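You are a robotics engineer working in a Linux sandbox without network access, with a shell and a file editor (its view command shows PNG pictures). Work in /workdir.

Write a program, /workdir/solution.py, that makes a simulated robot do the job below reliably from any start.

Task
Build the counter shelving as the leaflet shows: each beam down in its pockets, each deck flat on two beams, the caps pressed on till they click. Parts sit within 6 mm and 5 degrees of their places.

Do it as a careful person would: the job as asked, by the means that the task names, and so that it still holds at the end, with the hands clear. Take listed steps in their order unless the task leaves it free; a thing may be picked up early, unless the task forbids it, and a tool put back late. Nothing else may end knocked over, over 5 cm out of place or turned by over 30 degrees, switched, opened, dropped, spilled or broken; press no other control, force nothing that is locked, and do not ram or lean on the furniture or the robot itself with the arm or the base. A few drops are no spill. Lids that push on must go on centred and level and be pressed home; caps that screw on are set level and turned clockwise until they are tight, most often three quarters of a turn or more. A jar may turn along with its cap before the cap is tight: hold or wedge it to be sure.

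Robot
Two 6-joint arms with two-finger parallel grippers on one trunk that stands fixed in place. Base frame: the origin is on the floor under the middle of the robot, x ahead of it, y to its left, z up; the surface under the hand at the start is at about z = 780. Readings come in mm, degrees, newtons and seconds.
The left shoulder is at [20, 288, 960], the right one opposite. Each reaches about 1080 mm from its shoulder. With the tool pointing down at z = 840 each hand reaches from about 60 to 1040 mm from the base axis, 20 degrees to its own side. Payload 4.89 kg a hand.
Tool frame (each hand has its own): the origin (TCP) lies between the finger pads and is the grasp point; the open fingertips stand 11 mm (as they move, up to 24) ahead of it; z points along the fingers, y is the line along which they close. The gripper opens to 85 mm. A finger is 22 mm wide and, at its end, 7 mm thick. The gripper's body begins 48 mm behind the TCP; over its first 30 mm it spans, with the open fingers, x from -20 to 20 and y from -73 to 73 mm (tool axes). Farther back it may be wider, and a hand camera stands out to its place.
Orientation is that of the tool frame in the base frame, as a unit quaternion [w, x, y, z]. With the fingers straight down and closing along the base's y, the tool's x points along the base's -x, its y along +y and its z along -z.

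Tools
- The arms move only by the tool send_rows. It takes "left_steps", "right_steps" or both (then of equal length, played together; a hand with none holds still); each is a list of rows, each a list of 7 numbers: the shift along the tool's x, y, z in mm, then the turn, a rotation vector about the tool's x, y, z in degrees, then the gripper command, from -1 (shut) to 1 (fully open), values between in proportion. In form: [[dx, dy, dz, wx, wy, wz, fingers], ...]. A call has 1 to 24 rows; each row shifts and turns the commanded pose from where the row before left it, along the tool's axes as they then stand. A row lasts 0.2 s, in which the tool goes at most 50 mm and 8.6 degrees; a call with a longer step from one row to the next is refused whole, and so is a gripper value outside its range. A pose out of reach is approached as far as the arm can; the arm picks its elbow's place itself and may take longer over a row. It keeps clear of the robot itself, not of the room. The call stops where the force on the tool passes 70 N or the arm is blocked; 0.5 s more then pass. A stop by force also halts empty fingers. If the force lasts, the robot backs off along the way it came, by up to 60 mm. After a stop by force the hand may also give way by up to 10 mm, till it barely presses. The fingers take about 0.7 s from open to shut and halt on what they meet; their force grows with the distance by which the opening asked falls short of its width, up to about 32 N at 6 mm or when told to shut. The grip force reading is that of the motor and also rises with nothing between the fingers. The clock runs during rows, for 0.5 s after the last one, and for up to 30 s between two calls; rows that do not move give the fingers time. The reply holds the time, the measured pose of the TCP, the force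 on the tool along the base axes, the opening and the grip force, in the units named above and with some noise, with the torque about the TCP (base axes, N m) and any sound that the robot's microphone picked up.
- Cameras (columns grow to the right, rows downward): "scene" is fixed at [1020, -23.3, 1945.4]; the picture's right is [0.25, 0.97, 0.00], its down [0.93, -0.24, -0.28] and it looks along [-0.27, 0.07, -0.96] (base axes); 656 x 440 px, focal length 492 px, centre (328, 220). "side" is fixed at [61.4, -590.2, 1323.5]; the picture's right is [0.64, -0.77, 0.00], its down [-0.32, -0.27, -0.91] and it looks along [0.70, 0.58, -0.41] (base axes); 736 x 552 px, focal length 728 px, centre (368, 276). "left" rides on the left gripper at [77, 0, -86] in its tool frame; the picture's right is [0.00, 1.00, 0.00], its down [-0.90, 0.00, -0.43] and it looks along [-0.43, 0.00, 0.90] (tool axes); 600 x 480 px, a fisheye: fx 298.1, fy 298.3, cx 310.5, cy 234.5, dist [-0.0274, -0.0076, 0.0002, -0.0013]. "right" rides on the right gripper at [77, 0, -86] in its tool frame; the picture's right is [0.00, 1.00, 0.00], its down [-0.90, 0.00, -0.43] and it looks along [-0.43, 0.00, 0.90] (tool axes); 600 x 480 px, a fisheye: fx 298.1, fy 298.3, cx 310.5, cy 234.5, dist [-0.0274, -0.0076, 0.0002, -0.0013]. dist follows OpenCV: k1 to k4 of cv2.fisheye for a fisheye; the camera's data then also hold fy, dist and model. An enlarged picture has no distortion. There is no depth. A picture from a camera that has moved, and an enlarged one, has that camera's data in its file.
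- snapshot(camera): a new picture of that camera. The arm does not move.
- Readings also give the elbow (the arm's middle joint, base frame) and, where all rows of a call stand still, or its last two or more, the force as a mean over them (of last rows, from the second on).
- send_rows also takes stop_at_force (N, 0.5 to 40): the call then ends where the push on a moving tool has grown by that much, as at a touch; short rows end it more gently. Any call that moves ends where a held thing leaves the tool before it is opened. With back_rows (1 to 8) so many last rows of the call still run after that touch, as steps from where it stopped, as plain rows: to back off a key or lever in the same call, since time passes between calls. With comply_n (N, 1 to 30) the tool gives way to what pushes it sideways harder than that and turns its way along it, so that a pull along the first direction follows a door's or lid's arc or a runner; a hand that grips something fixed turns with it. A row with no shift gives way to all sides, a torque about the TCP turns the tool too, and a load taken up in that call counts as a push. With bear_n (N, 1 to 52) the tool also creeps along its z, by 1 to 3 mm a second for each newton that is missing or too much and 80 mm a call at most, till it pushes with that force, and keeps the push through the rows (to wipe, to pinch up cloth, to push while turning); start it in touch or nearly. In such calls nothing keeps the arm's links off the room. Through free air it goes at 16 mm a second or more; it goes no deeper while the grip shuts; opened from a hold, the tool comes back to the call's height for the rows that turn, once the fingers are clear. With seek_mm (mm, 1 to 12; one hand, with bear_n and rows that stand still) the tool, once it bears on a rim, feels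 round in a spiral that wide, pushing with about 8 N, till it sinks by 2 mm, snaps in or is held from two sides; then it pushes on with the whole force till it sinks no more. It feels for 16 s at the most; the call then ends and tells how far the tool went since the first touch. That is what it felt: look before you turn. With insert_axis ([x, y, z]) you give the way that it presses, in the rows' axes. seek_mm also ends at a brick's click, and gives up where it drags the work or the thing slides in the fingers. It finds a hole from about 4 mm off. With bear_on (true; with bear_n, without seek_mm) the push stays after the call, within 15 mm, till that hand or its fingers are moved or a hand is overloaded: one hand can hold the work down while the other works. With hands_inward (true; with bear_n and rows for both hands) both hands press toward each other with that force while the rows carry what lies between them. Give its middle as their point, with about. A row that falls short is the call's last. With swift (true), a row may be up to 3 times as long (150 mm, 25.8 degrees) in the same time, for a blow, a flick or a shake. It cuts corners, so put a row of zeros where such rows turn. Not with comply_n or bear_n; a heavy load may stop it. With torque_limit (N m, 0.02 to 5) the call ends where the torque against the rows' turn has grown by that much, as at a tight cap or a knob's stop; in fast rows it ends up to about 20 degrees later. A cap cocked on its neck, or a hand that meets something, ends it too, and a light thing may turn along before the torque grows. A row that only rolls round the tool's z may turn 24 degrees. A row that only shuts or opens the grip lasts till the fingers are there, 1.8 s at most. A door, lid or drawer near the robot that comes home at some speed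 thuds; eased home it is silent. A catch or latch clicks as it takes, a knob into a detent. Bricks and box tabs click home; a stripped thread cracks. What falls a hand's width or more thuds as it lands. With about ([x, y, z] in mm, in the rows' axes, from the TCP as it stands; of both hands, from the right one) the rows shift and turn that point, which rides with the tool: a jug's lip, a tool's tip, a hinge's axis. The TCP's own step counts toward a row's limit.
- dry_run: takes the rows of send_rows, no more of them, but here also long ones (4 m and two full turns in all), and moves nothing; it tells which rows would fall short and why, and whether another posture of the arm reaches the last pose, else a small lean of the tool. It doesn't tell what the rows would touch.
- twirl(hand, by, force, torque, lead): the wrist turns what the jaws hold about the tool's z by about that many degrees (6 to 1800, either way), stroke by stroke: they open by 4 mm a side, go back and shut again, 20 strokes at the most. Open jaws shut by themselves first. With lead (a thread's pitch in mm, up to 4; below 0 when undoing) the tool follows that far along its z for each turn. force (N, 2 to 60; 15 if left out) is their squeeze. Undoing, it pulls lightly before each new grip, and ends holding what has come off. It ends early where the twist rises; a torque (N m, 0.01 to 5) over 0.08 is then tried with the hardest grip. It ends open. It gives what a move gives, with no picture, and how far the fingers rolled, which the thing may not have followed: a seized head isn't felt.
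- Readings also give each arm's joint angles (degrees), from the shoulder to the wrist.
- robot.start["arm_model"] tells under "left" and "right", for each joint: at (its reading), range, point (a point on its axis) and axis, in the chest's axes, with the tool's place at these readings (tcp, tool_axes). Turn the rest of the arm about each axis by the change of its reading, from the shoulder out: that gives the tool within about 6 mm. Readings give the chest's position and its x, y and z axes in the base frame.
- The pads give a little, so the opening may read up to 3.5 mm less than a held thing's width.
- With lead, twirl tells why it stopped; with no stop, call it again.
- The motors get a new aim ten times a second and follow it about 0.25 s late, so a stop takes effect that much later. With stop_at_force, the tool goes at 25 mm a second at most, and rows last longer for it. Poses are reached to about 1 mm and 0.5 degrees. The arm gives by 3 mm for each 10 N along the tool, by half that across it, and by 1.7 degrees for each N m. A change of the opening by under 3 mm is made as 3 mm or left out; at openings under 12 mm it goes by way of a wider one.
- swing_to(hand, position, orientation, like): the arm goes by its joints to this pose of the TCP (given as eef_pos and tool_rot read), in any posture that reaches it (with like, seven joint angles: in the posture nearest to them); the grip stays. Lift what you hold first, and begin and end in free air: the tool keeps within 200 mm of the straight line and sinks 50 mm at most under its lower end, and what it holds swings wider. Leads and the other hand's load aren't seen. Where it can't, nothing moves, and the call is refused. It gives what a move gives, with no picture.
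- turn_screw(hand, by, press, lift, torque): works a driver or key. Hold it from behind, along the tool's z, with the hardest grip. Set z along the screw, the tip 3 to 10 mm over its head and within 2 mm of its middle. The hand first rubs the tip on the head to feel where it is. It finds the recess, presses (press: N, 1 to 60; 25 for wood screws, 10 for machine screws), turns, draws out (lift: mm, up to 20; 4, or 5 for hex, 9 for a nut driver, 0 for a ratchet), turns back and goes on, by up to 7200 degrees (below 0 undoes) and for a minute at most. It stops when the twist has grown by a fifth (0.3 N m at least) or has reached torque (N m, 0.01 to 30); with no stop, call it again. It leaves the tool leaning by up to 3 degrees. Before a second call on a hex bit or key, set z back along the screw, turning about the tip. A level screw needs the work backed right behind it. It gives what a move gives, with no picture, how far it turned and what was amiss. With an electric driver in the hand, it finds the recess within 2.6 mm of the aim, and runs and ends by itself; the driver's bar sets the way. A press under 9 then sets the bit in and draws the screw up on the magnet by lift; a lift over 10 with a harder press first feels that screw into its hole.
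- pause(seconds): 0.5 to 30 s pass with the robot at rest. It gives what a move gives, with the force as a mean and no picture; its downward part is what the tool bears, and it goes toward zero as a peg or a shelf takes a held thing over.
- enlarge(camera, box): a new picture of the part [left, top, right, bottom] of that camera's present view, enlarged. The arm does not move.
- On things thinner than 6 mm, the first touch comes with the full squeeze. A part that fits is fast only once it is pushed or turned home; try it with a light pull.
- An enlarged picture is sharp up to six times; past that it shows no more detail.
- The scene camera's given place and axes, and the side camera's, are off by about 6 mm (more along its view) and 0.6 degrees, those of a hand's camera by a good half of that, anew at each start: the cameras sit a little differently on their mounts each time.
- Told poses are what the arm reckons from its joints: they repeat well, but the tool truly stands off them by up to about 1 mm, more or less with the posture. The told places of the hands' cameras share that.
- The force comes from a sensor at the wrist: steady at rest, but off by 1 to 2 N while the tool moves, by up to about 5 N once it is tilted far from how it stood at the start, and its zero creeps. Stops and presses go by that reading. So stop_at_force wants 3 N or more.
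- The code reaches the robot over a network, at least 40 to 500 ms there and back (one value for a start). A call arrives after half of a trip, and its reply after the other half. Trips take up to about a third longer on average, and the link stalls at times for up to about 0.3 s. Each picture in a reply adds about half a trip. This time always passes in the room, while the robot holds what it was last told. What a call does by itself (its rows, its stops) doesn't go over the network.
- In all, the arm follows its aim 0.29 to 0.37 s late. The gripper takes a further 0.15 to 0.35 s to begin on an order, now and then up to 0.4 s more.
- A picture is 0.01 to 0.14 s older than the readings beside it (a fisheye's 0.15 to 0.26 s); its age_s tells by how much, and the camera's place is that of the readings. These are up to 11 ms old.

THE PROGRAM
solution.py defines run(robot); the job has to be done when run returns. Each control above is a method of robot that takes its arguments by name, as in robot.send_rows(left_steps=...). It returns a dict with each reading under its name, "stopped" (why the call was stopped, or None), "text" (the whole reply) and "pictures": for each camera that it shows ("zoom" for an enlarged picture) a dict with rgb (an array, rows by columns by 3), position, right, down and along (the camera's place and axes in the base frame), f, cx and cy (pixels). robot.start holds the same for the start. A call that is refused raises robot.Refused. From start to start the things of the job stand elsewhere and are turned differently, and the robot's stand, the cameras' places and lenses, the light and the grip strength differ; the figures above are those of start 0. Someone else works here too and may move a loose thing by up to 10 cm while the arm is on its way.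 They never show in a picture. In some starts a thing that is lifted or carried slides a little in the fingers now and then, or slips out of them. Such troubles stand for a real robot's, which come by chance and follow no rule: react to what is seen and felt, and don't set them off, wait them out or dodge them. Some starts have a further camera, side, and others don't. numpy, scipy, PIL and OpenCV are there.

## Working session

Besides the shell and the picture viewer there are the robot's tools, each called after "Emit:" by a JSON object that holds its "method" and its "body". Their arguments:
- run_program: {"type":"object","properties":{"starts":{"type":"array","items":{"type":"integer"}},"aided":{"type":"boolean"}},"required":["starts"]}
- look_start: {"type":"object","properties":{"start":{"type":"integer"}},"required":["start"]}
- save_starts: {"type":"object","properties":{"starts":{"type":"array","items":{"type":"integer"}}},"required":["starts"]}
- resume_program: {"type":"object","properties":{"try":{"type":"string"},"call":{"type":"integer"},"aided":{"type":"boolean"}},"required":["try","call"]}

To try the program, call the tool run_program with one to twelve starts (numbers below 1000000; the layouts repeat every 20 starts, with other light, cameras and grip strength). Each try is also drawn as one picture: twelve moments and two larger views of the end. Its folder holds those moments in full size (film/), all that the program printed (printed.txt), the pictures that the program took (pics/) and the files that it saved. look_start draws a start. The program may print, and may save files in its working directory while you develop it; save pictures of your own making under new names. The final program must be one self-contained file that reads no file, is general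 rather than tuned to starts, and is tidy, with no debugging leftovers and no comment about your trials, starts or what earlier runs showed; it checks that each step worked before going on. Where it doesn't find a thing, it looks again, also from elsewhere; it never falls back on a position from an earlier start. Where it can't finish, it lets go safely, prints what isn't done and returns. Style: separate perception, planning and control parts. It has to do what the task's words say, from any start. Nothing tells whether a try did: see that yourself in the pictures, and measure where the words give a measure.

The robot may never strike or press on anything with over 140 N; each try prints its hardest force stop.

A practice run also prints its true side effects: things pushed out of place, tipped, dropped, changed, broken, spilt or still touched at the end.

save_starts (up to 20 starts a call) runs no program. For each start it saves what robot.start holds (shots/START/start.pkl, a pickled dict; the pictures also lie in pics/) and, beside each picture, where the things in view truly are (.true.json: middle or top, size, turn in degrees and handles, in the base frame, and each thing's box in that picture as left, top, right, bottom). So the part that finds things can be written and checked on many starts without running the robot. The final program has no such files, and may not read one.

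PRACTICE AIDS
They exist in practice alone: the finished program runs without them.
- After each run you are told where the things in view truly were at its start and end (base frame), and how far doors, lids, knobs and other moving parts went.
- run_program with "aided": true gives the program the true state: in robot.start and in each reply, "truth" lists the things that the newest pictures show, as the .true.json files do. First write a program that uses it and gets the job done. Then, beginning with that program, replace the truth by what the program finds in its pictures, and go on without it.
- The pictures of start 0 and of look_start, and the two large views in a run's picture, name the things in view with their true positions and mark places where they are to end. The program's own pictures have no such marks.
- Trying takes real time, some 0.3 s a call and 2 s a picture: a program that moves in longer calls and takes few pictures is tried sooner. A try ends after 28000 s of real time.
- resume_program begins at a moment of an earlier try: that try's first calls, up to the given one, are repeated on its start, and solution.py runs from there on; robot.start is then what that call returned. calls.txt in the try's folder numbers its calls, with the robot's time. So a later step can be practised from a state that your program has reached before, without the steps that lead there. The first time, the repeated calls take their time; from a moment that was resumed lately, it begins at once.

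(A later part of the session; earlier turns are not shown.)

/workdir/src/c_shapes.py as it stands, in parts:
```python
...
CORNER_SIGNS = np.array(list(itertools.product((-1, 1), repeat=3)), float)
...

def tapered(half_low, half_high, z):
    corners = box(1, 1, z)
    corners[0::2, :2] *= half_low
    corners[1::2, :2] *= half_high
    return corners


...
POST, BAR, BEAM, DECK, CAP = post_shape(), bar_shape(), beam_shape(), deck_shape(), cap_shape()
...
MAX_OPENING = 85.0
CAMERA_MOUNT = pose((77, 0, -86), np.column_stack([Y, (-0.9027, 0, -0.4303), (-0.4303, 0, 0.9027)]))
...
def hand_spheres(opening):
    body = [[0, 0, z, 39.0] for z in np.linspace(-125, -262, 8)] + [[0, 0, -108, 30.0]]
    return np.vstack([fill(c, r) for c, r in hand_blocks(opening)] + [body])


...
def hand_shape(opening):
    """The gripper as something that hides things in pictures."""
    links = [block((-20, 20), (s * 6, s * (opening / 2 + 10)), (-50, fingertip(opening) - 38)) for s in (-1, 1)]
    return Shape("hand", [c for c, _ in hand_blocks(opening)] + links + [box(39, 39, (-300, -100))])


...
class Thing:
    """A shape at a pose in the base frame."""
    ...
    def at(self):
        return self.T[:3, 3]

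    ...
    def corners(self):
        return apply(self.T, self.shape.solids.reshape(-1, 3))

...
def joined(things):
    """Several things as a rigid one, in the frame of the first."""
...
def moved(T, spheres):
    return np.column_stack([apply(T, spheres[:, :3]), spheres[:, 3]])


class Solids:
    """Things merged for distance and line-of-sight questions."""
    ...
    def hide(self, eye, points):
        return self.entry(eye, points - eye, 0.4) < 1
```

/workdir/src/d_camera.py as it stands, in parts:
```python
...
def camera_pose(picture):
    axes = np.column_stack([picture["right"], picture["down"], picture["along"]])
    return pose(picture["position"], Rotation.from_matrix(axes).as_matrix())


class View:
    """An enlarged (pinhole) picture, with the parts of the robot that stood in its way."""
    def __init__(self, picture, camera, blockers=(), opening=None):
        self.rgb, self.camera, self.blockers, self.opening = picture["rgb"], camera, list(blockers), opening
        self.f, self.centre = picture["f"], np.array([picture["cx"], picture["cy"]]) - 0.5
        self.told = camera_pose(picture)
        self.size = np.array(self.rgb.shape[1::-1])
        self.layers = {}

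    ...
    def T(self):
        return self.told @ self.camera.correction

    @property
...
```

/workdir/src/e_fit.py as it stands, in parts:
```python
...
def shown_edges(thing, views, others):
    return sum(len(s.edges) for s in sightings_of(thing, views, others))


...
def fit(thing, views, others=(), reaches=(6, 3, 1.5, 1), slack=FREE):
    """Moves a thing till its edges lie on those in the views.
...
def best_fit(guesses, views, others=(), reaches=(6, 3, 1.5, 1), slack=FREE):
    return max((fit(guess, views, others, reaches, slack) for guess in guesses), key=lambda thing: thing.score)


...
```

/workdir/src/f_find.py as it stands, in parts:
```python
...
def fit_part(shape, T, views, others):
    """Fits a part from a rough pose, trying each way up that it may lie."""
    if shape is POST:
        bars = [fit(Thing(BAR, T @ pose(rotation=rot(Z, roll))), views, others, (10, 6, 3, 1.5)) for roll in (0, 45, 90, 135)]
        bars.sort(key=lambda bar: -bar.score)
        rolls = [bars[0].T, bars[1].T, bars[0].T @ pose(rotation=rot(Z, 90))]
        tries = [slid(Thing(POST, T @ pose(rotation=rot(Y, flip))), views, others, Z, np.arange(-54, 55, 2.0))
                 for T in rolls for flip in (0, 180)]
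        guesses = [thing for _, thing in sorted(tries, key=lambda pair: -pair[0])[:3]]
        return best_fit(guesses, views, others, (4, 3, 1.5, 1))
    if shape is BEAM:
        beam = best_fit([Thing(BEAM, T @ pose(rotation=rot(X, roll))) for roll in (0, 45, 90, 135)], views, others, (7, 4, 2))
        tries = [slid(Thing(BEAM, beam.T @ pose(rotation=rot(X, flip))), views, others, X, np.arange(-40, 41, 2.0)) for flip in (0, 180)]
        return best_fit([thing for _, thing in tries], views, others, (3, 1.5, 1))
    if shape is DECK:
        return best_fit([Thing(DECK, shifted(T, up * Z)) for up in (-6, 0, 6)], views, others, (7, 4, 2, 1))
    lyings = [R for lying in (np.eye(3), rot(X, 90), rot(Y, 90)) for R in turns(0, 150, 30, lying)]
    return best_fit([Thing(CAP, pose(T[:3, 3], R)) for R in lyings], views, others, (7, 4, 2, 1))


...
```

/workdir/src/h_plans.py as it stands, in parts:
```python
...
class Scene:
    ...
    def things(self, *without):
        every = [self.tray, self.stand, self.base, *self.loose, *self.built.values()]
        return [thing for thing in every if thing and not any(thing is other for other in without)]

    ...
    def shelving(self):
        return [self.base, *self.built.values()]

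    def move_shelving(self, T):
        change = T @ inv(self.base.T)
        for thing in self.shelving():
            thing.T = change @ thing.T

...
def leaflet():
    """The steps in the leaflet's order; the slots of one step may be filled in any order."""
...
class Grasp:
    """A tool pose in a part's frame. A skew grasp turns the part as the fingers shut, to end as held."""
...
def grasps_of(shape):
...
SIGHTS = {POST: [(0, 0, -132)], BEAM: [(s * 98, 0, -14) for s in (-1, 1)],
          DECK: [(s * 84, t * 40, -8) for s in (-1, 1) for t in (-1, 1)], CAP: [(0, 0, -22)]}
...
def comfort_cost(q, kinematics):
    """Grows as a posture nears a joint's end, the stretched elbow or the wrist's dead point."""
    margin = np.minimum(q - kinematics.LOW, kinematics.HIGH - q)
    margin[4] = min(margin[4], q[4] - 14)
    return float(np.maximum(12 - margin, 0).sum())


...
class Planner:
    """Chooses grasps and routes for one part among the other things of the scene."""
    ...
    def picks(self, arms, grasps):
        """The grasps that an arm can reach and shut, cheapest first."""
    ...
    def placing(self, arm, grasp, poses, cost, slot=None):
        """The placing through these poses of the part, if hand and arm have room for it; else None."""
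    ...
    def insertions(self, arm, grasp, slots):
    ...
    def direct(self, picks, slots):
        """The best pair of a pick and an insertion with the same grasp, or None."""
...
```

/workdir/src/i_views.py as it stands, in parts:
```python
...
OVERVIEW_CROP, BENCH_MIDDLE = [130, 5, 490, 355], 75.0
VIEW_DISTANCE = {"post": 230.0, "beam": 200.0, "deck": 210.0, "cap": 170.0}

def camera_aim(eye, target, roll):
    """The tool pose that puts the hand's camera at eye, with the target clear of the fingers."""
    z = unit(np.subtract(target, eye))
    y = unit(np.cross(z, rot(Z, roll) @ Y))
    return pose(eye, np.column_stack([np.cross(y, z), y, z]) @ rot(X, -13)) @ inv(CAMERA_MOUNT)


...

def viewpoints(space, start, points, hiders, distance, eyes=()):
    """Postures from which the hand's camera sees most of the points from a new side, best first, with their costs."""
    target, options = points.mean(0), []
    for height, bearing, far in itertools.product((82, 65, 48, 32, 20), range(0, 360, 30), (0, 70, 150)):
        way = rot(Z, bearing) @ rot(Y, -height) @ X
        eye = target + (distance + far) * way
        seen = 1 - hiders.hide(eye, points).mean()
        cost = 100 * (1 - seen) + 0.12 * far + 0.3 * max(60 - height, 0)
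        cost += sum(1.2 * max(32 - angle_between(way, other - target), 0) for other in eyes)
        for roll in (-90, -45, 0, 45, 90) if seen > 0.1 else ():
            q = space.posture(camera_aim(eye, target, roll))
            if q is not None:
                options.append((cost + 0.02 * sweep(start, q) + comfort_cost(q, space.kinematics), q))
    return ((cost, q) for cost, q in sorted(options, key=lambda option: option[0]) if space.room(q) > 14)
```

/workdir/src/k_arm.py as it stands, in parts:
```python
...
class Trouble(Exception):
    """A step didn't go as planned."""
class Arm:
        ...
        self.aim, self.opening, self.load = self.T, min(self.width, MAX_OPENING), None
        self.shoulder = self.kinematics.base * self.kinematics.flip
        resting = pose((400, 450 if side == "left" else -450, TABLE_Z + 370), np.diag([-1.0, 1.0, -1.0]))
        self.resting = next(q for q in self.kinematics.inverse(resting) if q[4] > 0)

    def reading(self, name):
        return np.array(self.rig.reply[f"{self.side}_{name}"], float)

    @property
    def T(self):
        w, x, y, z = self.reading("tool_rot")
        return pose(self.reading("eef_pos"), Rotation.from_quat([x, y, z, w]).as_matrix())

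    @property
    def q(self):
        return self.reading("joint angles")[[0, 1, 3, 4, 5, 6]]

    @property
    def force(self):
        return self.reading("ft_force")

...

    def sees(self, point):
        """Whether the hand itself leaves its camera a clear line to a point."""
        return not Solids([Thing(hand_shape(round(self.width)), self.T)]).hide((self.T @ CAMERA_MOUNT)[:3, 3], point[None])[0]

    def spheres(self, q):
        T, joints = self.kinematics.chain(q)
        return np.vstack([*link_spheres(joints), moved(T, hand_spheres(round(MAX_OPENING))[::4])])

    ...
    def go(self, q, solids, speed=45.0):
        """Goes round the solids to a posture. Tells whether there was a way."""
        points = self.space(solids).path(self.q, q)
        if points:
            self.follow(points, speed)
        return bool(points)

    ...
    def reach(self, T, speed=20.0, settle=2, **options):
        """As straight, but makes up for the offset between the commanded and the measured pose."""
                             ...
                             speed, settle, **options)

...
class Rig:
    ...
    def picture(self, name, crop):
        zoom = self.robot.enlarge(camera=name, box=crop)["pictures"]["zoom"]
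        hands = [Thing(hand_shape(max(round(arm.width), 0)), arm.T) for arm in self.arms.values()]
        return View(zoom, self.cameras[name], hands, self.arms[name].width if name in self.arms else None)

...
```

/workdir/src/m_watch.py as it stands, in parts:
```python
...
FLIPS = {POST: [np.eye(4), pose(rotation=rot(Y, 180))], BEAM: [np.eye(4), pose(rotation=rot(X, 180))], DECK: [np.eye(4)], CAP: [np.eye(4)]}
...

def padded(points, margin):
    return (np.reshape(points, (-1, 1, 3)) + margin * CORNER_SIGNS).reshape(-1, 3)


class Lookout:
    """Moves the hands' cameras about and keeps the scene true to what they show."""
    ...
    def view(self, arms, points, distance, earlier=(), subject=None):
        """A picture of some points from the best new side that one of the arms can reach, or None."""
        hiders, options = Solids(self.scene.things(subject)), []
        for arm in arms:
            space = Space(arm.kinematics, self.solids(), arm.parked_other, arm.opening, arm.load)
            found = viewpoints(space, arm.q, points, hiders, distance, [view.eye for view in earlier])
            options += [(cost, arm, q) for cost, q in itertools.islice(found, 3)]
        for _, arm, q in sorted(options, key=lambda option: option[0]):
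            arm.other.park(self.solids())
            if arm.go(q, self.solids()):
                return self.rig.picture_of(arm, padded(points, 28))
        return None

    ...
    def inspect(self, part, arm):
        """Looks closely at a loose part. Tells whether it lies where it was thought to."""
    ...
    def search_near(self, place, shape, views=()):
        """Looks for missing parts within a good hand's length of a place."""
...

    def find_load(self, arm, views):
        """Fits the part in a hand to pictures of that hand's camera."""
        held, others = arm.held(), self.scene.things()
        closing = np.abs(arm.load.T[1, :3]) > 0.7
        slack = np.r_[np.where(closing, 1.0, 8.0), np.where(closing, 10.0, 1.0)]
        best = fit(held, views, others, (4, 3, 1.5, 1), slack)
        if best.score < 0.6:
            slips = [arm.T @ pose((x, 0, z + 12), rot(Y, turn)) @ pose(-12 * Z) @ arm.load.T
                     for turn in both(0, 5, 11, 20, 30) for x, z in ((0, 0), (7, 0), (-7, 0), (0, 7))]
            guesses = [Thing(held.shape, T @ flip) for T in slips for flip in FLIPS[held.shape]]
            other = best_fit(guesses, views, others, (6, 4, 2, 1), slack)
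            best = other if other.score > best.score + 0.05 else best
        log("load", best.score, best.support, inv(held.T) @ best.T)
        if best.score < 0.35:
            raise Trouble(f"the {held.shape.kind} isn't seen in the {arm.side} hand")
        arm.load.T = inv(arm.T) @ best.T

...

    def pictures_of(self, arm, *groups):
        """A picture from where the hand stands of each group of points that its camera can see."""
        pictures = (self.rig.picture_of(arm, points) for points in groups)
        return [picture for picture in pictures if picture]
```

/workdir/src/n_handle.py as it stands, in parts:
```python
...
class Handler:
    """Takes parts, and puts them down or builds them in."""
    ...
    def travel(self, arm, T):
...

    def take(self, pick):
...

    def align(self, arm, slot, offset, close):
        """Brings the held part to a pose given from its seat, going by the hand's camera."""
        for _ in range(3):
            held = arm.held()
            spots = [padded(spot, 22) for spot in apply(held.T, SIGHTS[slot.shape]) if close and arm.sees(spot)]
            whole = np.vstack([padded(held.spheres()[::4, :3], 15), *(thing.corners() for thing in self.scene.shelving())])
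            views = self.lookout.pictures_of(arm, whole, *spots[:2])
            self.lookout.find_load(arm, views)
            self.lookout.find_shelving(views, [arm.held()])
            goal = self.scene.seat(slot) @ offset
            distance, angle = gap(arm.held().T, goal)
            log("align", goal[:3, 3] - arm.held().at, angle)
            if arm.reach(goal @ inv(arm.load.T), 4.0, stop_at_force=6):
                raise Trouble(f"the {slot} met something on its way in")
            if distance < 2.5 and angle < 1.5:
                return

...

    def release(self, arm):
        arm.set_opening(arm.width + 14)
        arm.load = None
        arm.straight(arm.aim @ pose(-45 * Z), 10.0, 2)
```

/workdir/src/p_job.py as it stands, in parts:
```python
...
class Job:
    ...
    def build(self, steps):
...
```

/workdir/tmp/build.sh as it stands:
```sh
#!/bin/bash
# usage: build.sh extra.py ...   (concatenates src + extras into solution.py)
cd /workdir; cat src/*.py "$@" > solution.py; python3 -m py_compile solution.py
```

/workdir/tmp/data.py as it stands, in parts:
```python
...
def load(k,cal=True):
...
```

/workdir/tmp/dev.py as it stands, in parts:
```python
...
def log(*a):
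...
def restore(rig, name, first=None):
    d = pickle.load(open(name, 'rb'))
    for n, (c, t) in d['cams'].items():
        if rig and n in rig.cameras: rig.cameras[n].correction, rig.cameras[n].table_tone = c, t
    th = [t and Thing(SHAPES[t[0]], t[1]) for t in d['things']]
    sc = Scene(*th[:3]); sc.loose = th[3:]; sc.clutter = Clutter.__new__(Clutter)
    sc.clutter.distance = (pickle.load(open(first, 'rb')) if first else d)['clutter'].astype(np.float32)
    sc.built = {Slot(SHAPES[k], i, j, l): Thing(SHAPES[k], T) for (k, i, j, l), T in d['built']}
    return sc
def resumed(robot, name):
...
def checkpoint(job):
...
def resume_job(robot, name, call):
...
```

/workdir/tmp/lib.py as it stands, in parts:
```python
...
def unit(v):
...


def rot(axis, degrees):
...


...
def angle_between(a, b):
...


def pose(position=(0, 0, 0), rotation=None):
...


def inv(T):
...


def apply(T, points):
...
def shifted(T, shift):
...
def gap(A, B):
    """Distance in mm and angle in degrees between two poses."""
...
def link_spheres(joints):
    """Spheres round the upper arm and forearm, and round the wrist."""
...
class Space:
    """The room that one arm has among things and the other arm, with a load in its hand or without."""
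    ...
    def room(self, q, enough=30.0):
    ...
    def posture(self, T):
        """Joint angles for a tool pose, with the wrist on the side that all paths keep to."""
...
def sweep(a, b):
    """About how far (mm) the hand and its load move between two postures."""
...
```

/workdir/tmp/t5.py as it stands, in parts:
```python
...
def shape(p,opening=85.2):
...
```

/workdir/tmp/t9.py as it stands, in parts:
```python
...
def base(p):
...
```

```bash
cd /workdir
python3 - <<'EOF'
p='/workdir/src/d_camera.py'; s=open(p).read()
s=s.replace('''        self.told = camera_pose(picture)
''','''        self.told, self.registration = camera_pose(picture), np.eye(4)
''')
s=s.replace('''        return self.told @ self.camera.correction
''','''        return self.registration @ self.told @ self.camera.correction
''')
s=s.replace('''    @property
    def tool(self):
        return self.told @ inv(CAMERA_MOUNT)

''','')
open(p,'w').write(s)

p='/workdir/src/i_views.py'; s=open(p).read()
i=s.index('def viewpoints')
s=s[:i]+'''def new_side(eyes):
    """Rates ways of looking: from above, and apart from the earlier ones."""
    return lambda way, target: 0.3 * max(angle_between(way, Z) - 30, 0) + sum(
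        1.2 * max(32 - angle_between(way, eye - target), 0) for eye in eyes)


def side_on(axis):
    """Rates ways of looking: along a level axis from either end, and from a little above."""
    return lambda way, target: 0.4 * min(angle_between(way, sign * axis + 0.45 * Z) for sign in (1, -1))


def viewpoints(space, start, points, hiders, distance, rating):
    """Postures from which the hand's camera sees most of the points, best first, with their costs."""
    target, options = points.mean(0), []
    for height, bearing, far in itertools.product((82, 65, 48, 32, 18), range(0, 360, 30), (0, 70, 150)):
        way = rot(Z, bearing) @ rot(Y, -height) @ X
        eye = target + (distance + far) * way
        seen = 1 - hiders.hide(eye, points).mean()
        cost = 100 * (1 - seen) + 0.12 * far + rating(way, target)
        for roll in (-90, -45, 0, 45, 90, 180) if seen > 0.1 else ():
            q = space.posture(camera_aim(eye, target, roll))
            if q is not None:
                options.append((cost + 0.02 * sweep(start, q) + comfort_cost(q, space.kinematics), q))
    return ((cost, q) for cost, q in sorted(options, key=lambda option: option[0]) if space.room(q) > 14)
'''
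open(p,'w').write(s)

p='/workdir/src/k_arm.py'; s=open(p).read()
s=s.replace('''        return np.vstack([*link_spheres(joints), moved(T, hand_spheres(round(MAX_OPENING))[::4])])''','''        load = [moved(T, self.load.spheres()[::3])] if self.load else []
        return np.vstack([*link_spheres(joints), moved(T, hand_spheres(round(MAX_OPENING))[::4]), *load])''')
s=s.replace('''    def sees(self, point):
        """Whether the hand itself leaves its camera a clear line to a point."""
        return not Solids([Thing(hand_shape(round(self.width)), self.T)]).hide(''','''    def hand(self, T=None):
        return Thing(hand_shape(max(round(self.width), 0)), self.T if T is None else T)

    def sees(self, point):
        """Whether the hand itself leaves its camera a clear line to a point."""
        return not Solids([self.hand()]).hide(''')
s=s.replace('''        hands = [Thing(hand_shape(max(round(arm.width), 0)), arm.T) for arm in self.arms.values()]
        return View(zoom, self.cameras[name], hands, self.arms[name].width if name in self.arms else None)''','''        return View(zoom, self.cameras[name], [arm.hand() for arm in self.arms.values()], self.arms[name].width)''')
open(p,'w').write(s)

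p='/workdir/src/m_watch.py'; s=open(p).read()
s=s.replace('''distance, [view.eye for view in earlier])''','''distance, new_side([view.eye for view in earlier]))''')
i=s.index('    def find_load'); j=s.index('    def pictures_of')
s=s[:i]+'''    def watch(self, arm, tools, points):
        """Sets the other hand's camera beside the way that an arm is about to go. Tells whether it could."""
        helper, solids = arm.other, self.solids()
        postures = filter(lambda q: q is not None, (arm.space(solids).posture(T) for T in tools))
        swept = np.vstack([arm.spheres(q) for q in (arm.q, *postures)]) + (0, 0, 0, 12)
        hiders = Solids([*self.scene.things(), arm.hand(tools[-1])])
        space = Space(helper.kinematics, solids, swept, helper.width)
        found = viewpoints(space, helper.q, points, hiders, 240.0, side_on(unit(tools[-1][:3, 1] * (1, 1, 0) - 0.01 * X)))
        return any(helper.go(q, solids) for _, q in itertools.islice(found, 3))

    def find_load(self, arm, views):
        """Fits the part in a hand to pictures. It is taken to have kept its place unless they show otherwise."""
        held, others = arm.held(), self.scene.things()
        closing = np.abs(arm.load.T[1, :3]) > 0.7
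        loose = np.r_[np.where(closing, 1.5, 8.0), np.where(closing, 10.0, 1.0)]
        two_sided = len({view.camera for view in views}) > 1
        best = fit(held, views, others, (4, 3, 1.5, 1), loose if two_sided else np.array([1, 1, 1, 0.5, 0.5, 0.5]))
        if best.score < 0.7:
            slips = [arm.T @ pose((x, 0, z + 12), rot(Y, turn)) @ pose(-12 * Z) @ arm.load.T
                     for turn in both(0, 5, 11, 20, 30) for x, z in ((0, 0), (7, 0), (-7, 0), (0, 7))]
            guesses = [Thing(held.shape, T @ flip) for T in slips for flip in FLIPS[held.shape]]
            other = best_fit(guesses, views, others, (6, 4, 2, 1), loose)
            best = other if other.score > best.score + 0.12 else best
        log("load", len(views), best.score, best.support, inv(held.T) @ best.T)
        if best.score < 0.35:
            raise Trouble(f"the {held.shape.kind} isn't seen in the {arm.side} hand")
        arm.load.T = inv(arm.T) @ best.T

    def find_shelving(self, views, side_views=(), hiders=()):
        """Fits the shelving to a hand's pictures, ties the other hand's to it, and finds the lean of each post."""
        scene = self.scene
        others = [*scene.things(*scene.shelving()), *hiders]
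        for group in (views, side_views):
            whole = joined(scene.shelving())
            if shown_edges(whole, group, others) < 35:
                log("shelving not in view")
                continue
            whole = fit(whole, group, others, (5, 3, 1.5, 1), np.array([3.0, 3.0, 1.5, 0.2, 0.2, 0.7]))
            log("shelving", whole.score, whole.support, inv(scene.base.T) @ whole.T)
            if whole.score < 0.35:
                raise Trouble("the shelving isn't where it was")
            if group is views:
                scene.move_shelving(whole.T)
            for view in group:
                view.registration = scene.base.T @ inv(whole.T) @ view.registration
        for slot, post in scene.built.items():
            if slot.shape is POST:
                fitted = fit(post, [*views, *side_views], [*scene.things(post), *hiders], (3, 1.5, 1), np.array([0.7, 0.7, 0.3, 0.3, 0.3, 0.3]))
                if fitted.score > 0.5 and fitted.support > 25:
                    post.T = fitted.T
                log("  post", slot.i, slot.j, fitted.score, fitted.support, apply(inv(scene.base.T) @ post.T, 125 * Z) - apply(slot.local, 125 * Z))

'''+s[j:]
open(p,'w').write(s)

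p='/workdir/src/n_handle.py'; s=open(p).read()
i=s.index('    def align'); j=s.index('    def release')
s=s[:i]+'''    def look_at_work(self, arm, watched, close):
        """Pictures of the shelving and the held part, by the working hand and by the one that watches."""
        whole, spots = [thing.corners() for thing in self.scene.shelving()], []
        if arm.load:
            held = arm.held()
            whole.append(padded(held.spheres()[::4, :3], 15))
            spots = [padded(spot, 22) for spot in apply(held.T, SIGHTS[held.shape]) if close and arm.sees(spot)]
        return (self.lookout.pictures_of(arm, np.vstack(whole), *spots[:1]),
                self.lookout.pictures_of(arm.other, np.vstack(whole)) if watched else [])

    def align(self, arm, slot, offset, watched, close):
        """Brings the held part to a pose given from its seat, going by the hands' cameras."""
        for _ in range(3):
            views, side_views = self.look_at_work(arm, watched, close)
            self.lookout.find_shelving(views, side_views, [arm.held()])
            self.lookout.find_load(arm, views + side_views)
            goal = self.scene.seat(slot) @ offset
            distance, angle = gap(arm.held().T, goal)
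            log("align", goal[:3, 3] - arm.held().at, angle)
            if arm.reach(goal @ inv(arm.load.T), 4.0, stop_at_force=6):
                raise Trouble(f"the {slot} met something on its way in")
            if distance < 2.5 and angle < 1.5:
                return

    def insert(self, arm, placing):
        slot = placing.slot
        offsets = [inv(self.scene.seat(slot)) @ P for P in placing.poses]
        tools = [P @ inv(arm.load.T) for P in placing.poses]
        self.travel(arm, tools[0])
        watched = self.lookout.watch(arm, [tools[-1] @ pose(-45 * Z), *tools], apply(placing.poses[-2], WATCHED[slot.shape]))
        log("watched", watched, (arm.other.T @ CAMERA_MOUNT)[:3, 3] - placing.poses[-1][:3, 3])
        self.align(arm, slot, offsets[0], watched, False)
        for offset in offsets[1:-1]:
            if arm.reach(self.scene.seat(slot) @ offset @ inv(arm.load.T), 5.0, stop_at_force=6):
                raise Trouble(f"the {slot} met something on its way in")
            self.align(arm, slot, offset, watched, True)
        seat = self.scene.seat(slot) @ offsets[-1]
        for force in (6, 12, 20):
            stopped = arm.reach(shifted(seat, -4 * Z) @ inv(arm.load.T), 3.0, 1, stop_at_force=force)
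            log("descend", force, bool(stopped), arm.held().at - seat[:3, 3], arm.force, arm.reading("wrist_torque"))
            if arm.held().at[2] - seat[2, 3] < 2:
                break
        self.release(arm)
        views, side_views = self.look_at_work(arm, watched, False)
        part = Thing(slot.shape, seat)
        self.lookout.find_shelving(views, side_views, [part])
        seat = self.scene.seat(slot) @ offsets[-1]
        part = fit(Thing(slot.shape, seat), views + side_views, self.scene.things(), (6, 3, 1.5, 1))
        log("SEATED", slot, part.score, part.support, inv(seat) @ part.T)
        self.scene.built[slot] = Thing(slot.shape, seat)

'''+s[j:]
open(p,'w').write(s)
p='/workdir/src/i_views.py'; s=open(p).read()
s=s.replace('''VIEW_DISTANCE = ''','''WATCHED = {POST: [(s * 11, t * 8, z) for s in (-1, 1) for t in (-1, 1) for z in (-128, -60, 0)],
           BEAM: [(x, 0, z) for x in both(40, 75, 92) for z in (-11, 11)],
           DECK: [(x, y, 4) for x in both(0, 80) for y in both(44)], CAP: padded((0, 0, -4), 12)}
VIEW_DISTANCE = ''')
open(p,'w').write(s)
p='/workdir/src/m_watch.py'; s=open(p).read()
d='''def padded(points, margin):
    return (np.reshape(points, (-1, 1, 3)) + margin * CORNER_SIGNS).reshape(-1, 3)


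'''
s=s.replace(d,''); open(p,'w').write(s)
p='/workdir/src/c_shapes.py'; s=open(p).read()
s=s.replace('def tapered(',d+'def tapered('); open(p,'w').write(s)
EOF
cat > tmp/e6.py <<'EOF'

def run(robot):
    job=resume_job(robot,'019_start18',133)
    job.build(leaflet()[:3])
EOF
tmp/build.sh tmp/dev.py tmp/e6.py
```

```text
(no output)
```

Emit:
{"method": "resume_program", "body": {"try": "019_start18", "call": 133}}

```text
start 18: the program crashed; ended at 303 s after 6 calls; force stops 0; side effects: none; picture: runs/020_start18/film.png
truly, at the start (base frame, mm): shelving post middle [938.0, -149.0, 795.0], turned 109.0 degrees; shelving post middle [730.0, -277.0, 812.0], turned -148.0 degrees; shelving post middle [874.0, -137.0, 825.0], turned -149.0 degrees; shelving post middle [982.0, -289.0, 905.0], turned 144.0 degrees; shelving beam middle [779.0, -180.0, 799.0], turned -90.0 degrees; shelving beam middle [748.0, -180.0, 800.0], turned -90.0 degrees; shelving beam middle [713.0, -180.0, 799.0], turned -90.0 degrees; shelving beam middle [680.0, -180.0, 799.0], turned -90.0 degrees; shelving beam middle [647.0, -180.0, 799.0], turned -90.0 degrees; shelving beam middle [614.0, -180.0, 799.0], turned -90.0 degrees; shelving deck middle [646.0, 475.0, 806.0], turned -90.0 degrees; shelving deck middle [760.0, 476.0, 806.0], turned -90.0 degrees; shelving deck middle [948.0, 428.0, 803.0], turned -5.0 degrees; post cap middle [633.0, 332.0, 797.0], turned -90.0 degrees; post cap middle [577.0, 337.0, 793.0], turned -12.0 degrees; post cap middle [634.0, -32.0, 797.0], turned -90.0 degrees
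truly, at the end (base frame, mm): shelving post middle [618.0, 260.0, 921.0], turned 90.0 degrees; shelving post middle [699.0, 40.0, 921.0], turned 90.0 degrees; shelving post middle [698.0, 260.0, 921.0], turned 90.0 degrees; shelving post middle [618.0, 40.0, 921.0], turned -90.0 degrees; shelving beam middle [779.0, -180.0, 799.0], turned -90.0 degrees; shelving beam middle [746.0, -180.0, 799.0], turned -90.0 degrees; shelving beam middle [713.0, -180.0, 799.0], turned -90.0 degrees; shelving beam middle [680.0, -180.0, 799.0], turned -90.0 degrees; shelving beam middle [647.0, -180.0, 799.0], turned -90.0 degrees; shelving beam middle [614.0, -180.0, 799.0], turned -90.0 degrees; shelving deck middle [646.0, 475.0, 806.0], turned -90.0 degrees; shelving deck middle [760.0, 476.0, 806.0], turned -90.0 degrees; shelving deck middle [948.0, 428.0, 803.0], turned -5.0 degrees; post cap middle [633.0, 332.0, 797.0], turned -90.0 degrees; post cap middle [577.0, 337.0, 793.0], turned -12.0 degrees; post cap middle [634.0, -32.0, 797.0], turned -90.0 degrees
Traceback (most recent call last):
  File "solution.py", line 2104, in run
    job.build(leaflet()[:3])
    ~~~~~~~~~^^^^^^^^^^^^^^^
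  File "solution.py", line 2045, in build
    self.fill(slots)
    ~~~~~~~~~^^^^^^^
  File "solution.py", line 2034, in fill
    pick, placing = planner.direct(planner.picks(self.arms, grasps_of(part.shape)), slots)
    ^^^^^^^^^^^^^
TypeError: cannot unpack non-iterable NoneType object
```

```bash
cd /workdir && cat runs/020_start18/log.txt | grep -v -e '  post' -e lifted | cut -c1-140; grep '  post' runs/020_start18/log.txt | head -12
```

```text
c139 p2 t302 inspect beam [613.6 -180.8 798.7] [0.72 0.75] [[1.56 2.56] [1.36 175.8]]
```

```bash
cd /workdir && python3 - <<'EOF'
p='/workdir/src/f_find.py'; s=open(p).read()
s=s.replace('''        return best_fit([thing for _, thing in tries], views, others, (3, 1.5, 1))
''','''        return max((fit(thing, views, others, (3, 1.5, 1)) for _, thing in tries), key=lambda beam: beam.score + 0.1 * beam.T[2, 2])
''')
open(p,'w').write(s)
p='/workdir/tmp/dev.py'; s=open(p).read()
s=s.replace("sc.loose = th[3:];","sc.loose = th[3:]\n    for t in sc.loose:\n        if t.shape is BEAM and t.T[2, 2] < -0.7: t.T = t.T @ FLIPS[BEAM][1]\n   ")
open(p,'w').write(s)
EOF
tmp/build.sh tmp/dev.py tmp/e6.py
```

```text
(no output)
```

Emit:
{"method": "resume_program", "body": {"try": "019_start18", "call": 133}}

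```text
start 18: the program crashed; ended at 350 s after 30 calls; force stops 0; side effects: post is still touched; beam is still touched; picture: runs/021_start18/film.png
truly, at the start (base frame, mm): shelving post middle [938.0, -149.0, 795.0], turned 109.0 degrees; shelving post middle [730.0, -277.0, 812.0], turned -148.0 degrees; shelving post middle [874.0, -137.0, 825.0], turned -149.0 degrees; shelving post middle [982.0, -289.0, 905.0], turned 144.0 degrees; shelving beam middle [779.0, -180.0, 799.0], turned -90.0 degrees; shelving beam middle [748.0, -180.0, 800.0], turned -90.0 degrees; shelving beam middle [713.0, -180.0, 799.0], turned -90.0 degrees; shelving beam middle [680.0, -180.0, 799.0], turned -90.0 degrees; shelving beam middle [647.0, -180.0, 799.0], turned -90.0 degrees; shelving beam middle [614.0, -180.0, 799.0], turned -90.0 degrees; shelving deck middle [646.0, 475.0, 806.0], turned -90.0 degrees; shelving deck middle [760.0, 476.0, 806.0], turned -90.0 degrees; shelving deck middle [948.0, 428.0, 803.0], turned -5.0 degrees; post cap middle [633.0, 332.0, 797.0], turned -90.0 degrees; post cap middle [577.0, 337.0, 793.0], turned -12.0 degrees; post cap middle [634.0, -32.0, 797.0], turned -90.0 degrees
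truly, at the end (base frame, mm): shelving post middle [616.0, 260.0, 921.0], turned 90.0 degrees; shelving post middle [698.0, 40.0, 921.0], turned 90.0 degrees; shelving post middle [698.0, 260.0, 921.0], turned 90.0 degrees; shelving post middle [618.0, 40.0, 921.0], turned -90.0 degrees; shelving beam middle [779.0, -180.0, 799.0], turned -90.0 degrees; shelving beam middle [746.0, -180.0, 799.0], turned -90.0 degrees; shelving beam middle [713.0, -180.0, 799.0], turned -90.0 degrees; shelving beam middle [680.0, -180.0, 799.0], turned -90.0 degrees; shelving beam middle [670.0, 152.0, 897.0], turned -91.0 degrees; shelving beam middle [614.0, -180.0, 799.0], turned -90.0 degrees; shelving deck middle [646.0, 475.0, 806.0], turned -90.0 degrees; shelving deck middle [760.0, 476.0, 806.0], turned -90.0 degrees; shelving deck middle [948.0, 428.0, 803.0], turned -5.0 degrees; post cap middle [633.0, 332.0, 797.0], turned -90.0 degrees; post cap middle [577.0, 337.0, 793.0], turned -12.0 degrees; post cap middle [634.0, -32.0, 797.0], turned -90.0 degrees
Traceback (most recent call last):
  File "solution.py", line 2107, in run
    job.build(leaflet()[:3])
    ~~~~~~~~~^^^^^^^^^^^^^^^
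  File "solution.py", line 2045, in build
    self.fill(slots)
    ~~~~~~~~~^^^^^^^
  File "solution.py", line 2040, in fill
    self.handler.insert(arm, placing)
    ~~~~~~~~~~~~~~~~~~~^^^^^^^^^^^^^^
  File "solution.py", line 1983, in insert
    self.align(arm, slot, offset, watched, True)
    ~~~~~~~~~~^^^^^^^^^^^^^^^^^^^^^^^^^^^^^^^^^^
  File "solution.py", line 1968, in align
    raise Trouble(f"the {slot} met something on its way in")
<run_path>.Trouble: the rear beam of level 1 met something on its way in
```

```bash
cd /workdir && cat runs/021_start18/log.txt | grep -v -e '  post' -e lifted | cut -c1-140; grep '  post' runs/021_start18/log.txt | head -8
```

```text
c138 p2 t296 inspect beam [646.3 -180.2 800.9] [0.74 0.75] [[1.64 2.94] [1.66 2.98]]
c138 p2 t296 PLAN beam [646.0 -180.1 799.3 3.03 3.17 89.9] left [6.90 0.00 25.3 179.0 0.00 18.8] 16.6 rear beam of level 1 1.57
c142 p3 t310 glance 0.82 66.2 [0.28 -0.12 0.11] 0.19
c144 p3 t314 approach None [-0.49 0.42 0.36 -0.52 0.19 -0.12] [0.80 -0.70 0.00]
c145 p3 t316 shut 8.00 8 [2.30 -0.50 -0.30] 32.8
c148 p4 t320 load 1 0.77 39.8 [0.07 0.74 0.06 -0.04 -0.03 -0.00]
c151 p4 t332 watched True [-203.6 0.24 153.5]
c153 p6 t332 shelving 0.59 113.4 [0.66 0.15 0.50 0.03 -0.09 0.08]
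c153 p6 t332 shelving 0.80 547.8 [-0.48 -0.64 -0.81 0.09 -0.06 -0.14]
c153 p6 t332 load 2 0.42 44.8 [-0.24 0.01 -3.81 -0.02 -4.75 -0.03]
c153 p6 t332 align [0.72 0.63 5.81] 4.59
c156 p8 t334 shelving 0.59 132.1 [0.16 0.07 -0.12 0.04 -0.05 -0.02]
c156 p8 t334 shelving 0.80 546.5 [-0.72 -0.70 -0.78 0.04 -0.01 -0.12]
c156 p8 t334 load 2 0.76 41.0 [-0.23 0.07 0.26 -0.02 0.11 -0.01]
c156 p8 t334 align [-0.57 0.82 -0.94] 0.35
c162 p11 t345 shelving 0.66 202.0 [-0.24 -0.50 0.26 0.01 -0.05 -0.06]
c162 p11 t345 shelving 0.80 505.9 [-0.39 -0.20 -1.06 0.04 0.03 -0.06]
c162 p11 t345 load 3 0.79 138.4 [-0.32 -0.27 3.60 179.6 0.05 -7.87]
c162 p11 t345 align [-0.39 -1.11 -5.52] 179.8
c153 p6 t332   post 1 1 0.83 167.0 [0.50 0.19 0.06]
c153 p6 t332   post 1 -1 0.88 133.8 [0.50 0.15 -0.02]
c153 p6 t332   post -1 1 0.78 143.4 [0.04 -0.07 -0.04]
c153 p6 t332   post -1 -1 0.82 111.6 [0.12 0.11 0.06]
c156 p8 t334   post 1 1 0.83 157.9 [0.47 0.18 0.07]
c156 p8 t334   post 1 -1 0.87 135.3 [0.53 0.09 -0.05]
c156 p8 t334   post -1 1 0.79 143.1 [-0.03 -0.11 -0.03]
c156 p8 t334   post -1 -1 0.82 122.3 [0.11 0.10 0.07]
```

```bash
cd /workdir && python3 tmp/mont.py tmp/m1.png 3 0.75 $(ls runs/021_start18/pics/*zoom.png | tail -7 | sed -n '1,2p;4,7p')
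```

```text
(no output)
```

View /workdir/tmp/m1.png

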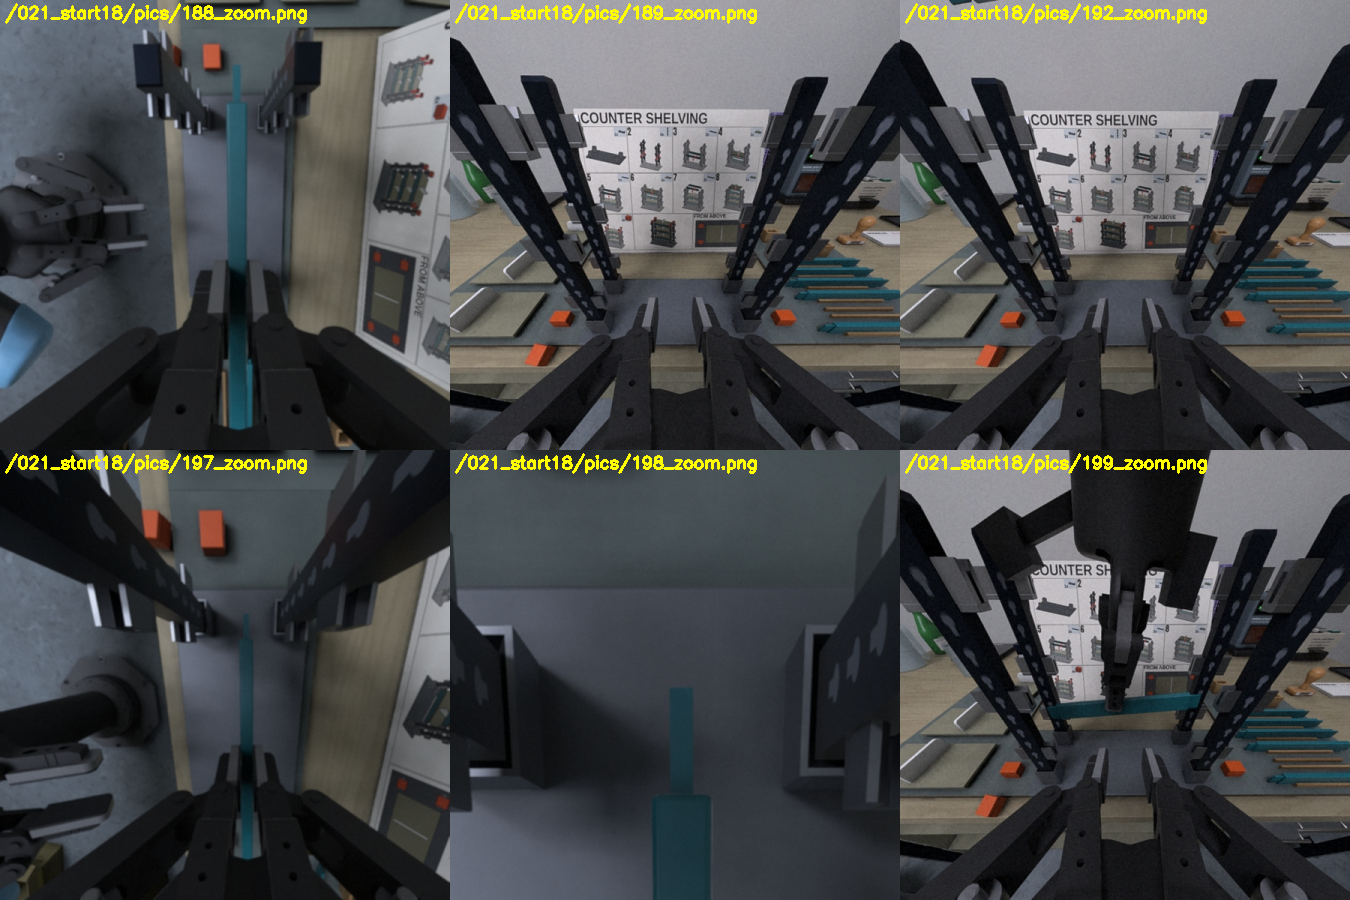

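```bash
cd /workdir && python3 - <<'EOF'
p='/workdir/src/m_watch.py'; s=open(p).read()
i=s.index('    def find_load'); j=s.index('    def find_shelving')
s=s[:i]+'''    def find_load(self, arm, views):
        """Fits the part in a hand to pictures. It is taken to have kept its place unless they show otherwise."""
        held, others = arm.held(), self.scene.things()
        closing = np.abs(arm.load.T[1, :3]) > 0.7
        loose, tight = np.r_[np.where(closing, 1.5, 8.0), np.where(closing, 10.0, 1.0)], np.r_[[1.0] * 3, np.where(closing, 0.05, 0.5)]
        side_on = shown_edges(held, [view for view in views if view.camera is not self.rig.cameras[arm.side]], others) > 20
        best = fit(held, views, others, (4, 3, 1.5, 1), loose if side_on or held.shape in (POST, DECK) else tight)
        if best.score < 0.7:
            slips = [arm.T @ pose((x, 0, z + 12), rot(Y, turn)) @ pose(-12 * Z) @ arm.load.T
                     for turn in both(0, 5, 11, 20, 30) for x, z in ((0, 0), (7, 0), (-7, 0), (0, 7))]
            other = best_fit([Thing(held.shape, T) for T in slips], views, others, (6, 4, 2, 1), loose)
            best = other if other.score > best.score + (0.03 if side_on else 0.25) else best
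        log("load", len(views), side_on, best.score, best.support, inv(held.T) @ best.T)
        if best.score < 0.3:
            raise Trouble(f"the {held.shape.kind} isn't seen in the {arm.side} hand")
        arm.load.T = inv(arm.T) @ best.T

'''+s[j:]
s=s.replace("hiders, 240.0, side_on(","hiders, 300.0, along_level(")
open(p,'w').write(s)
p='/workdir/src/i_views.py'; s=open(p).read()
s=s.replace("def side_on(","def along_level("); open(p,'w').write(s)
p='/workdir/src/n_handle.py'; s=open(p).read()
s=s.replace('''        watched = self.lookout.watch(arm, [tools[-1] @ pose(-45 * Z), *tools], apply(placing.poses[-2], WATCHED[slot.shape]))''','''        points = np.vstack([apply(placing.poses[k], WATCHED[slot.shape]) for k in (0, -2, -1)])
        watched = self.lookout.watch(arm, [tools[-1] @ pose(-45 * Z), *tools], points)''')
open(p,'w').write(s)
EOF
tmp/build.sh tmp/dev.py tmp/e6.py
```

```text
(no output)
```

Emit:
{"method": "resume_program", "body": {"try": "019_start18", "call": 133}}

```text
start 18: the program crashed; ended at 441 s after 84 calls; force stops 0; side effects: none; picture: runs/022_start18/film.png
truly, at the start (base frame, mm): shelving post middle [938.0, -149.0, 795.0], turned 109.0 degrees; shelving post middle [730.0, -277.0, 812.0], turned -148.0 degrees; shelving post middle [874.0, -137.0, 825.0], turned -149.0 degrees; shelving post middle [982.0, -289.0, 905.0], turned 144.0 degrees; shelving beam middle [779.0, -180.0, 799.0], turned -90.0 degrees; shelving beam middle [748.0, -180.0, 800.0], turned -90.0 degrees; shelving beam middle [713.0, -180.0, 799.0], turned -90.0 degrees; shelving beam middle [680.0, -180.0, 799.0], turned -90.0 degrees; shelving beam middle [647.0, -180.0, 799.0], turned -90.0 degrees; shelving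 beam middle [614.0, -180.0, 799.0], turned -90.0 degrees; shelving deck middle [646.0, 475.0, 806.0], turned -90.0 degrees; shelving deck middle [760.0, 476.0, 806.0], turned -90.0 degrees; shelving deck middle [948.0, 428.0, 803.0], turned -5.0 degrees; post cap middle [633.0, 332.0, 797.0], turned -90.0 degrees; post cap middle [577.0, 337.0, 793.0], turned -12.0 degrees; post cap middle [634.0, -32.0, 797.0], turned -90.0 degrees
truly, at the end (base frame, mm): shelving post middle [618.0, 260.0, 921.0], turned 90.0 degrees; shelving post middle [699.0, 40.0, 921.0], turned 90.0 degrees; shelving post middle [698.0, 260.0, 921.0], turned 91.0 degrees; shelving post middle [618.0, 40.0, 921.0], turned -90.0 degrees; shelving beam middle [779.0, -180.0, 799.0], turned -90.0 degrees; shelving beam middle [746.0, -180.0, 799.0], turned -90.0 degrees; shelving beam middle [713.0, -180.0, 799.0], turned -90.0 degrees; shelving beam middle [680.0, -180.0, 799.0], turned -90.0 degrees; shelving beam middle [699.0, 150.0, 869.0], turned 90.0 degrees; shelving beam middle [619.0, 151.0, 869.0], turned -90.0 degrees; shelving deck middle [646.0, 475.0, 806.0], turned -90.0 degrees; shelving deck middle [760.0, 476.0, 806.0], turned -90.0 degrees; shelving deck middle [1028.0, 424.0, 799.0], turned -3.0 degrees; post cap middle [633.0, 332.0, 797.0], turned -90.0 degrees; post cap middle [577.0, 337.0, 793.0], turned -12.0 degrees; post cap middle [634.0, -32.0, 797.0], turned -90.0 degrees
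Traceback (most recent call last):
  File "solution.py", line 2107, in run
    job.build(leaflet()[:3])
    ~~~~~~~~~^^^^^^^^^^^^^^^
  File "solution.py", line 2045, in build
    self.fill(slots)
    ~~~~~~~~~^^^^^^^
  File "solution.py", line 2036, in fill
    self.handler.take(pick)
    ~~~~~~~~~~~~~~~~~^^^^^^
  File "solution.py", line 1927, in take
    raise Trouble(f"a {part.shape.kind} has moved")
<run_path>.Trouble: a deck has moved
```

```bash
cd /workdir && cat runs/022_start18/log.txt | grep -v -e '  post' -e lifted -e shelving -e approach| cut -c1-140
```

```text
c138 p2 t297 inspect beam [646.3 -180.2 800.9] [0.74 0.74] [[2.26 3.04] [2.25 3.04]]
c138 p2 t297 PLAN beam [645.9 -180.1 798.7 3.09 3.08 89.9] right [-6.90 0.00 25.3 -0.00 -168.0 -0.00] 20.0 rear beam of level 1 1.57
c141 p3 t305 glance 0.81 65.3 [0.09 0.08 0.08] 0.15
c144 p3 t311 shut 8.40 8 [2.50 -0.50 -0.30] 32.4
c147 p4 t315 load 1 False 0.78 45.3 [-0.14 0.62 0.13 -0.05 0.00 0.23]
c150 p4 t326 watched True [-266.5 -0.75 237.8]
c152 p6 t326 load 2 True 0.76 129.3 [-0.54 -1.06 -1.67 -0.82 0.05 -0.04]
c152 p6 t326 align [2.11 -0.88 0.98] 1.12
c158 p9 t337 load 3 True 0.76 155.7 [0.00 -0.06 -0.02 -0.10 -0.08 -0.14]
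c158 p9 t337 align [-0.06 -1.48 0.48] 0.38
c163 p12 t341 load 3 True 0.72 148.6 [0.09 -0.01 -0.39 -0.19 -0.08 0.05]
c163 p12 t341 align [-0.75 0.06 0.44] 0.39
c168 p15 t345 load 3 True 0.68 137.0 [-0.04 -0.14 1.06 0.08 -0.60 -0.03]
c168 p15 t345 align [-0.52 0.51 -1.67] 0.84
c170 p15 t350 descend 6 True [-0.03 0.09 -0.41] [-0.80 -0.40 1.10] [0.17 -0.08 -0.02]
c174 p17 t354 SEATED rear beam of level 1 0.77 167.8 [-1.17 0.29 -0.72 0.70 -0.29 -0.09]
c174 p17 t354 CHECKPOINT built 5
c179 p19 t368 inspect beam [613.4 -180.0 799.9] [0.86 0.81] [[2.22 0.32] [2.08 0.53]]
c179 p19 t368 PLAN beam [614.2 -180.8 798.0 -0.22 -0.78 90.1] right [-39.9 0.00 25.3 179.0 0.00 -18.8] 27.8 front beam of level 1 0.00
c182 p20 t377 glance 0.74 56.0 [-0.45 -0.18 0.23] 0.37
c185 p20 t383 shut 8.00 8 [0.60 -0.90 -0.60] 33.2
c188 p21 t388 load 1 False 0.80 49.0 [-0.06 0.53 0.21 -0.03 0.00 0.03]
c190 p21 t396 watched True [-244.6 126.5 177.0]
c192 p23 t396 load 2 True 0.80 131.6 [-0.78 0.16 0.58 -0.37 0.60 -0.13]
c192 p23 t396 align [0.35 0.73 -0.33] 1.15
c197 p26 t401 load 3 True 0.78 150.0 [0.23 -0.17 -0.71 -0.28 -0.49 0.20]
c197 p26 t401 align [0.42 -0.14 0.72] 0.74
c202 p29 t405 load 3 True 0.65 122.0 [-0.46 0.02 1.02 -0.12 -0.34 -0.12]
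c202 p29 t405 align [0.81 0.53 -0.96] 0.53
c204 p29 t410 descend 6 True [0.72 0.58 0.43] [0.00 -0.70 0.20] [0.08 0.07 0.00]
c208 p31 t414 SEATED front beam of level 1 0.83 179.3 [-0.80 -0.62 -0.38 -2.93 -0.30 0.19]
c208 p31 t414 CHECKPOINT built 6
c213 p33 t429 inspect deck [946.9 429.1 791.9] [0.64 0.64] [[1.09 0.77] [1.09 0.78]]
c213 p33 t429 PLAN deck [946.2 428.2 791.9 5.39 -1.06 174.7] left [0.00 -19.8 34.0 122.0 -122.0 10.7] 7.11 deck of level 1 0.00
c217 p34 t441 glance 0.25 17.9 [-0.00 1.38 -0.19] 1.40
```

```bash
cd /workdir && cat > src/p_job.py <<'EOF'


# ---------------------------------------------------------------- the job

class Job:
    def __init__(self, rig):
        self.rig, self.arms = rig, list(rig.arms.values())
        self.lookout = Lookout(rig)
        self.handler = Handler(rig, self.lookout)

    @property
    def scene(self):
        return self.lookout.scene

    def choose(self, slots):
        best = None
        for part in [part for part in self.scene.loose if part.shape is slots[0].shape]:
            planner = Planner(self.scene, part)
            plan = planner.direct(planner.picks(self.arms, grasps_of(part.shape)), slots)
            if plan and (not best or plan[0].cost + plan[1].cost < best[0].cost + best[1].cost):
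                best = plan
            if best and best[0].cost + best[1].cost < 25:
                break
        return best

    def fill(self, slots):
        pick, placing = self.choose(slots)
        part = pick.part
        if not self.lookout.inspect(part, pick.arm):
            return
        planner = Planner(self.scene, part)
        pick, placing = planner.direct(planner.picks(self.arms, grasps_of(part.shape)), slots)
        log("PLAN", part.shape.kind, part.T, pick.arm.side, pick.grasp.T, pick.cost, placing.slot, placing.cost)
        try:
            self.handler.take(pick)
        except Trouble as trouble:
            log("TROUBLE", trouble)
            self.scene.loose.remove(part)
            self.lookout.search_near(part.at, part.shape)
            return
        checkpoint(self)
        arm = pick.arm
        grasp = Grasp(inv(arm.load.T), pick.grasp.width, 0, pick.grasp.spot)
        placing = min(planner.insertions(arm, grasp, slots), key=lambda p: p.cost)
        self.handler.insert(arm, placing)

    def build(self, steps):
        for step in steps:
            while slots := [slot for slot in step if not any(str(slot) == str(other) for other in self.scene.built)]:
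                self.fill(slots)
                checkpoint(self)
EOF
cat > tmp/e6.py <<'EOF'

def run(robot):
    job=resume_job(robot,'022_start18',208)
    job.build(leaflet()[:7])
EOF
cat > tmp/show.sh <<'EOF'
#!/bin/bash
# usage: show.sh RUN [more grep -v patterns]
d=$(ls -d /workdir/runs/$1* | tail -1); shift
grep -v -e '  post' -e lifted -e ' shelving [0n]' -e approach "$@" $d/log.txt | cut -c1-150
EOF
chmod +x tmp/show.sh; tmp/build.sh tmp/dev.py tmp/e6.py
```

```text
(no output)
```

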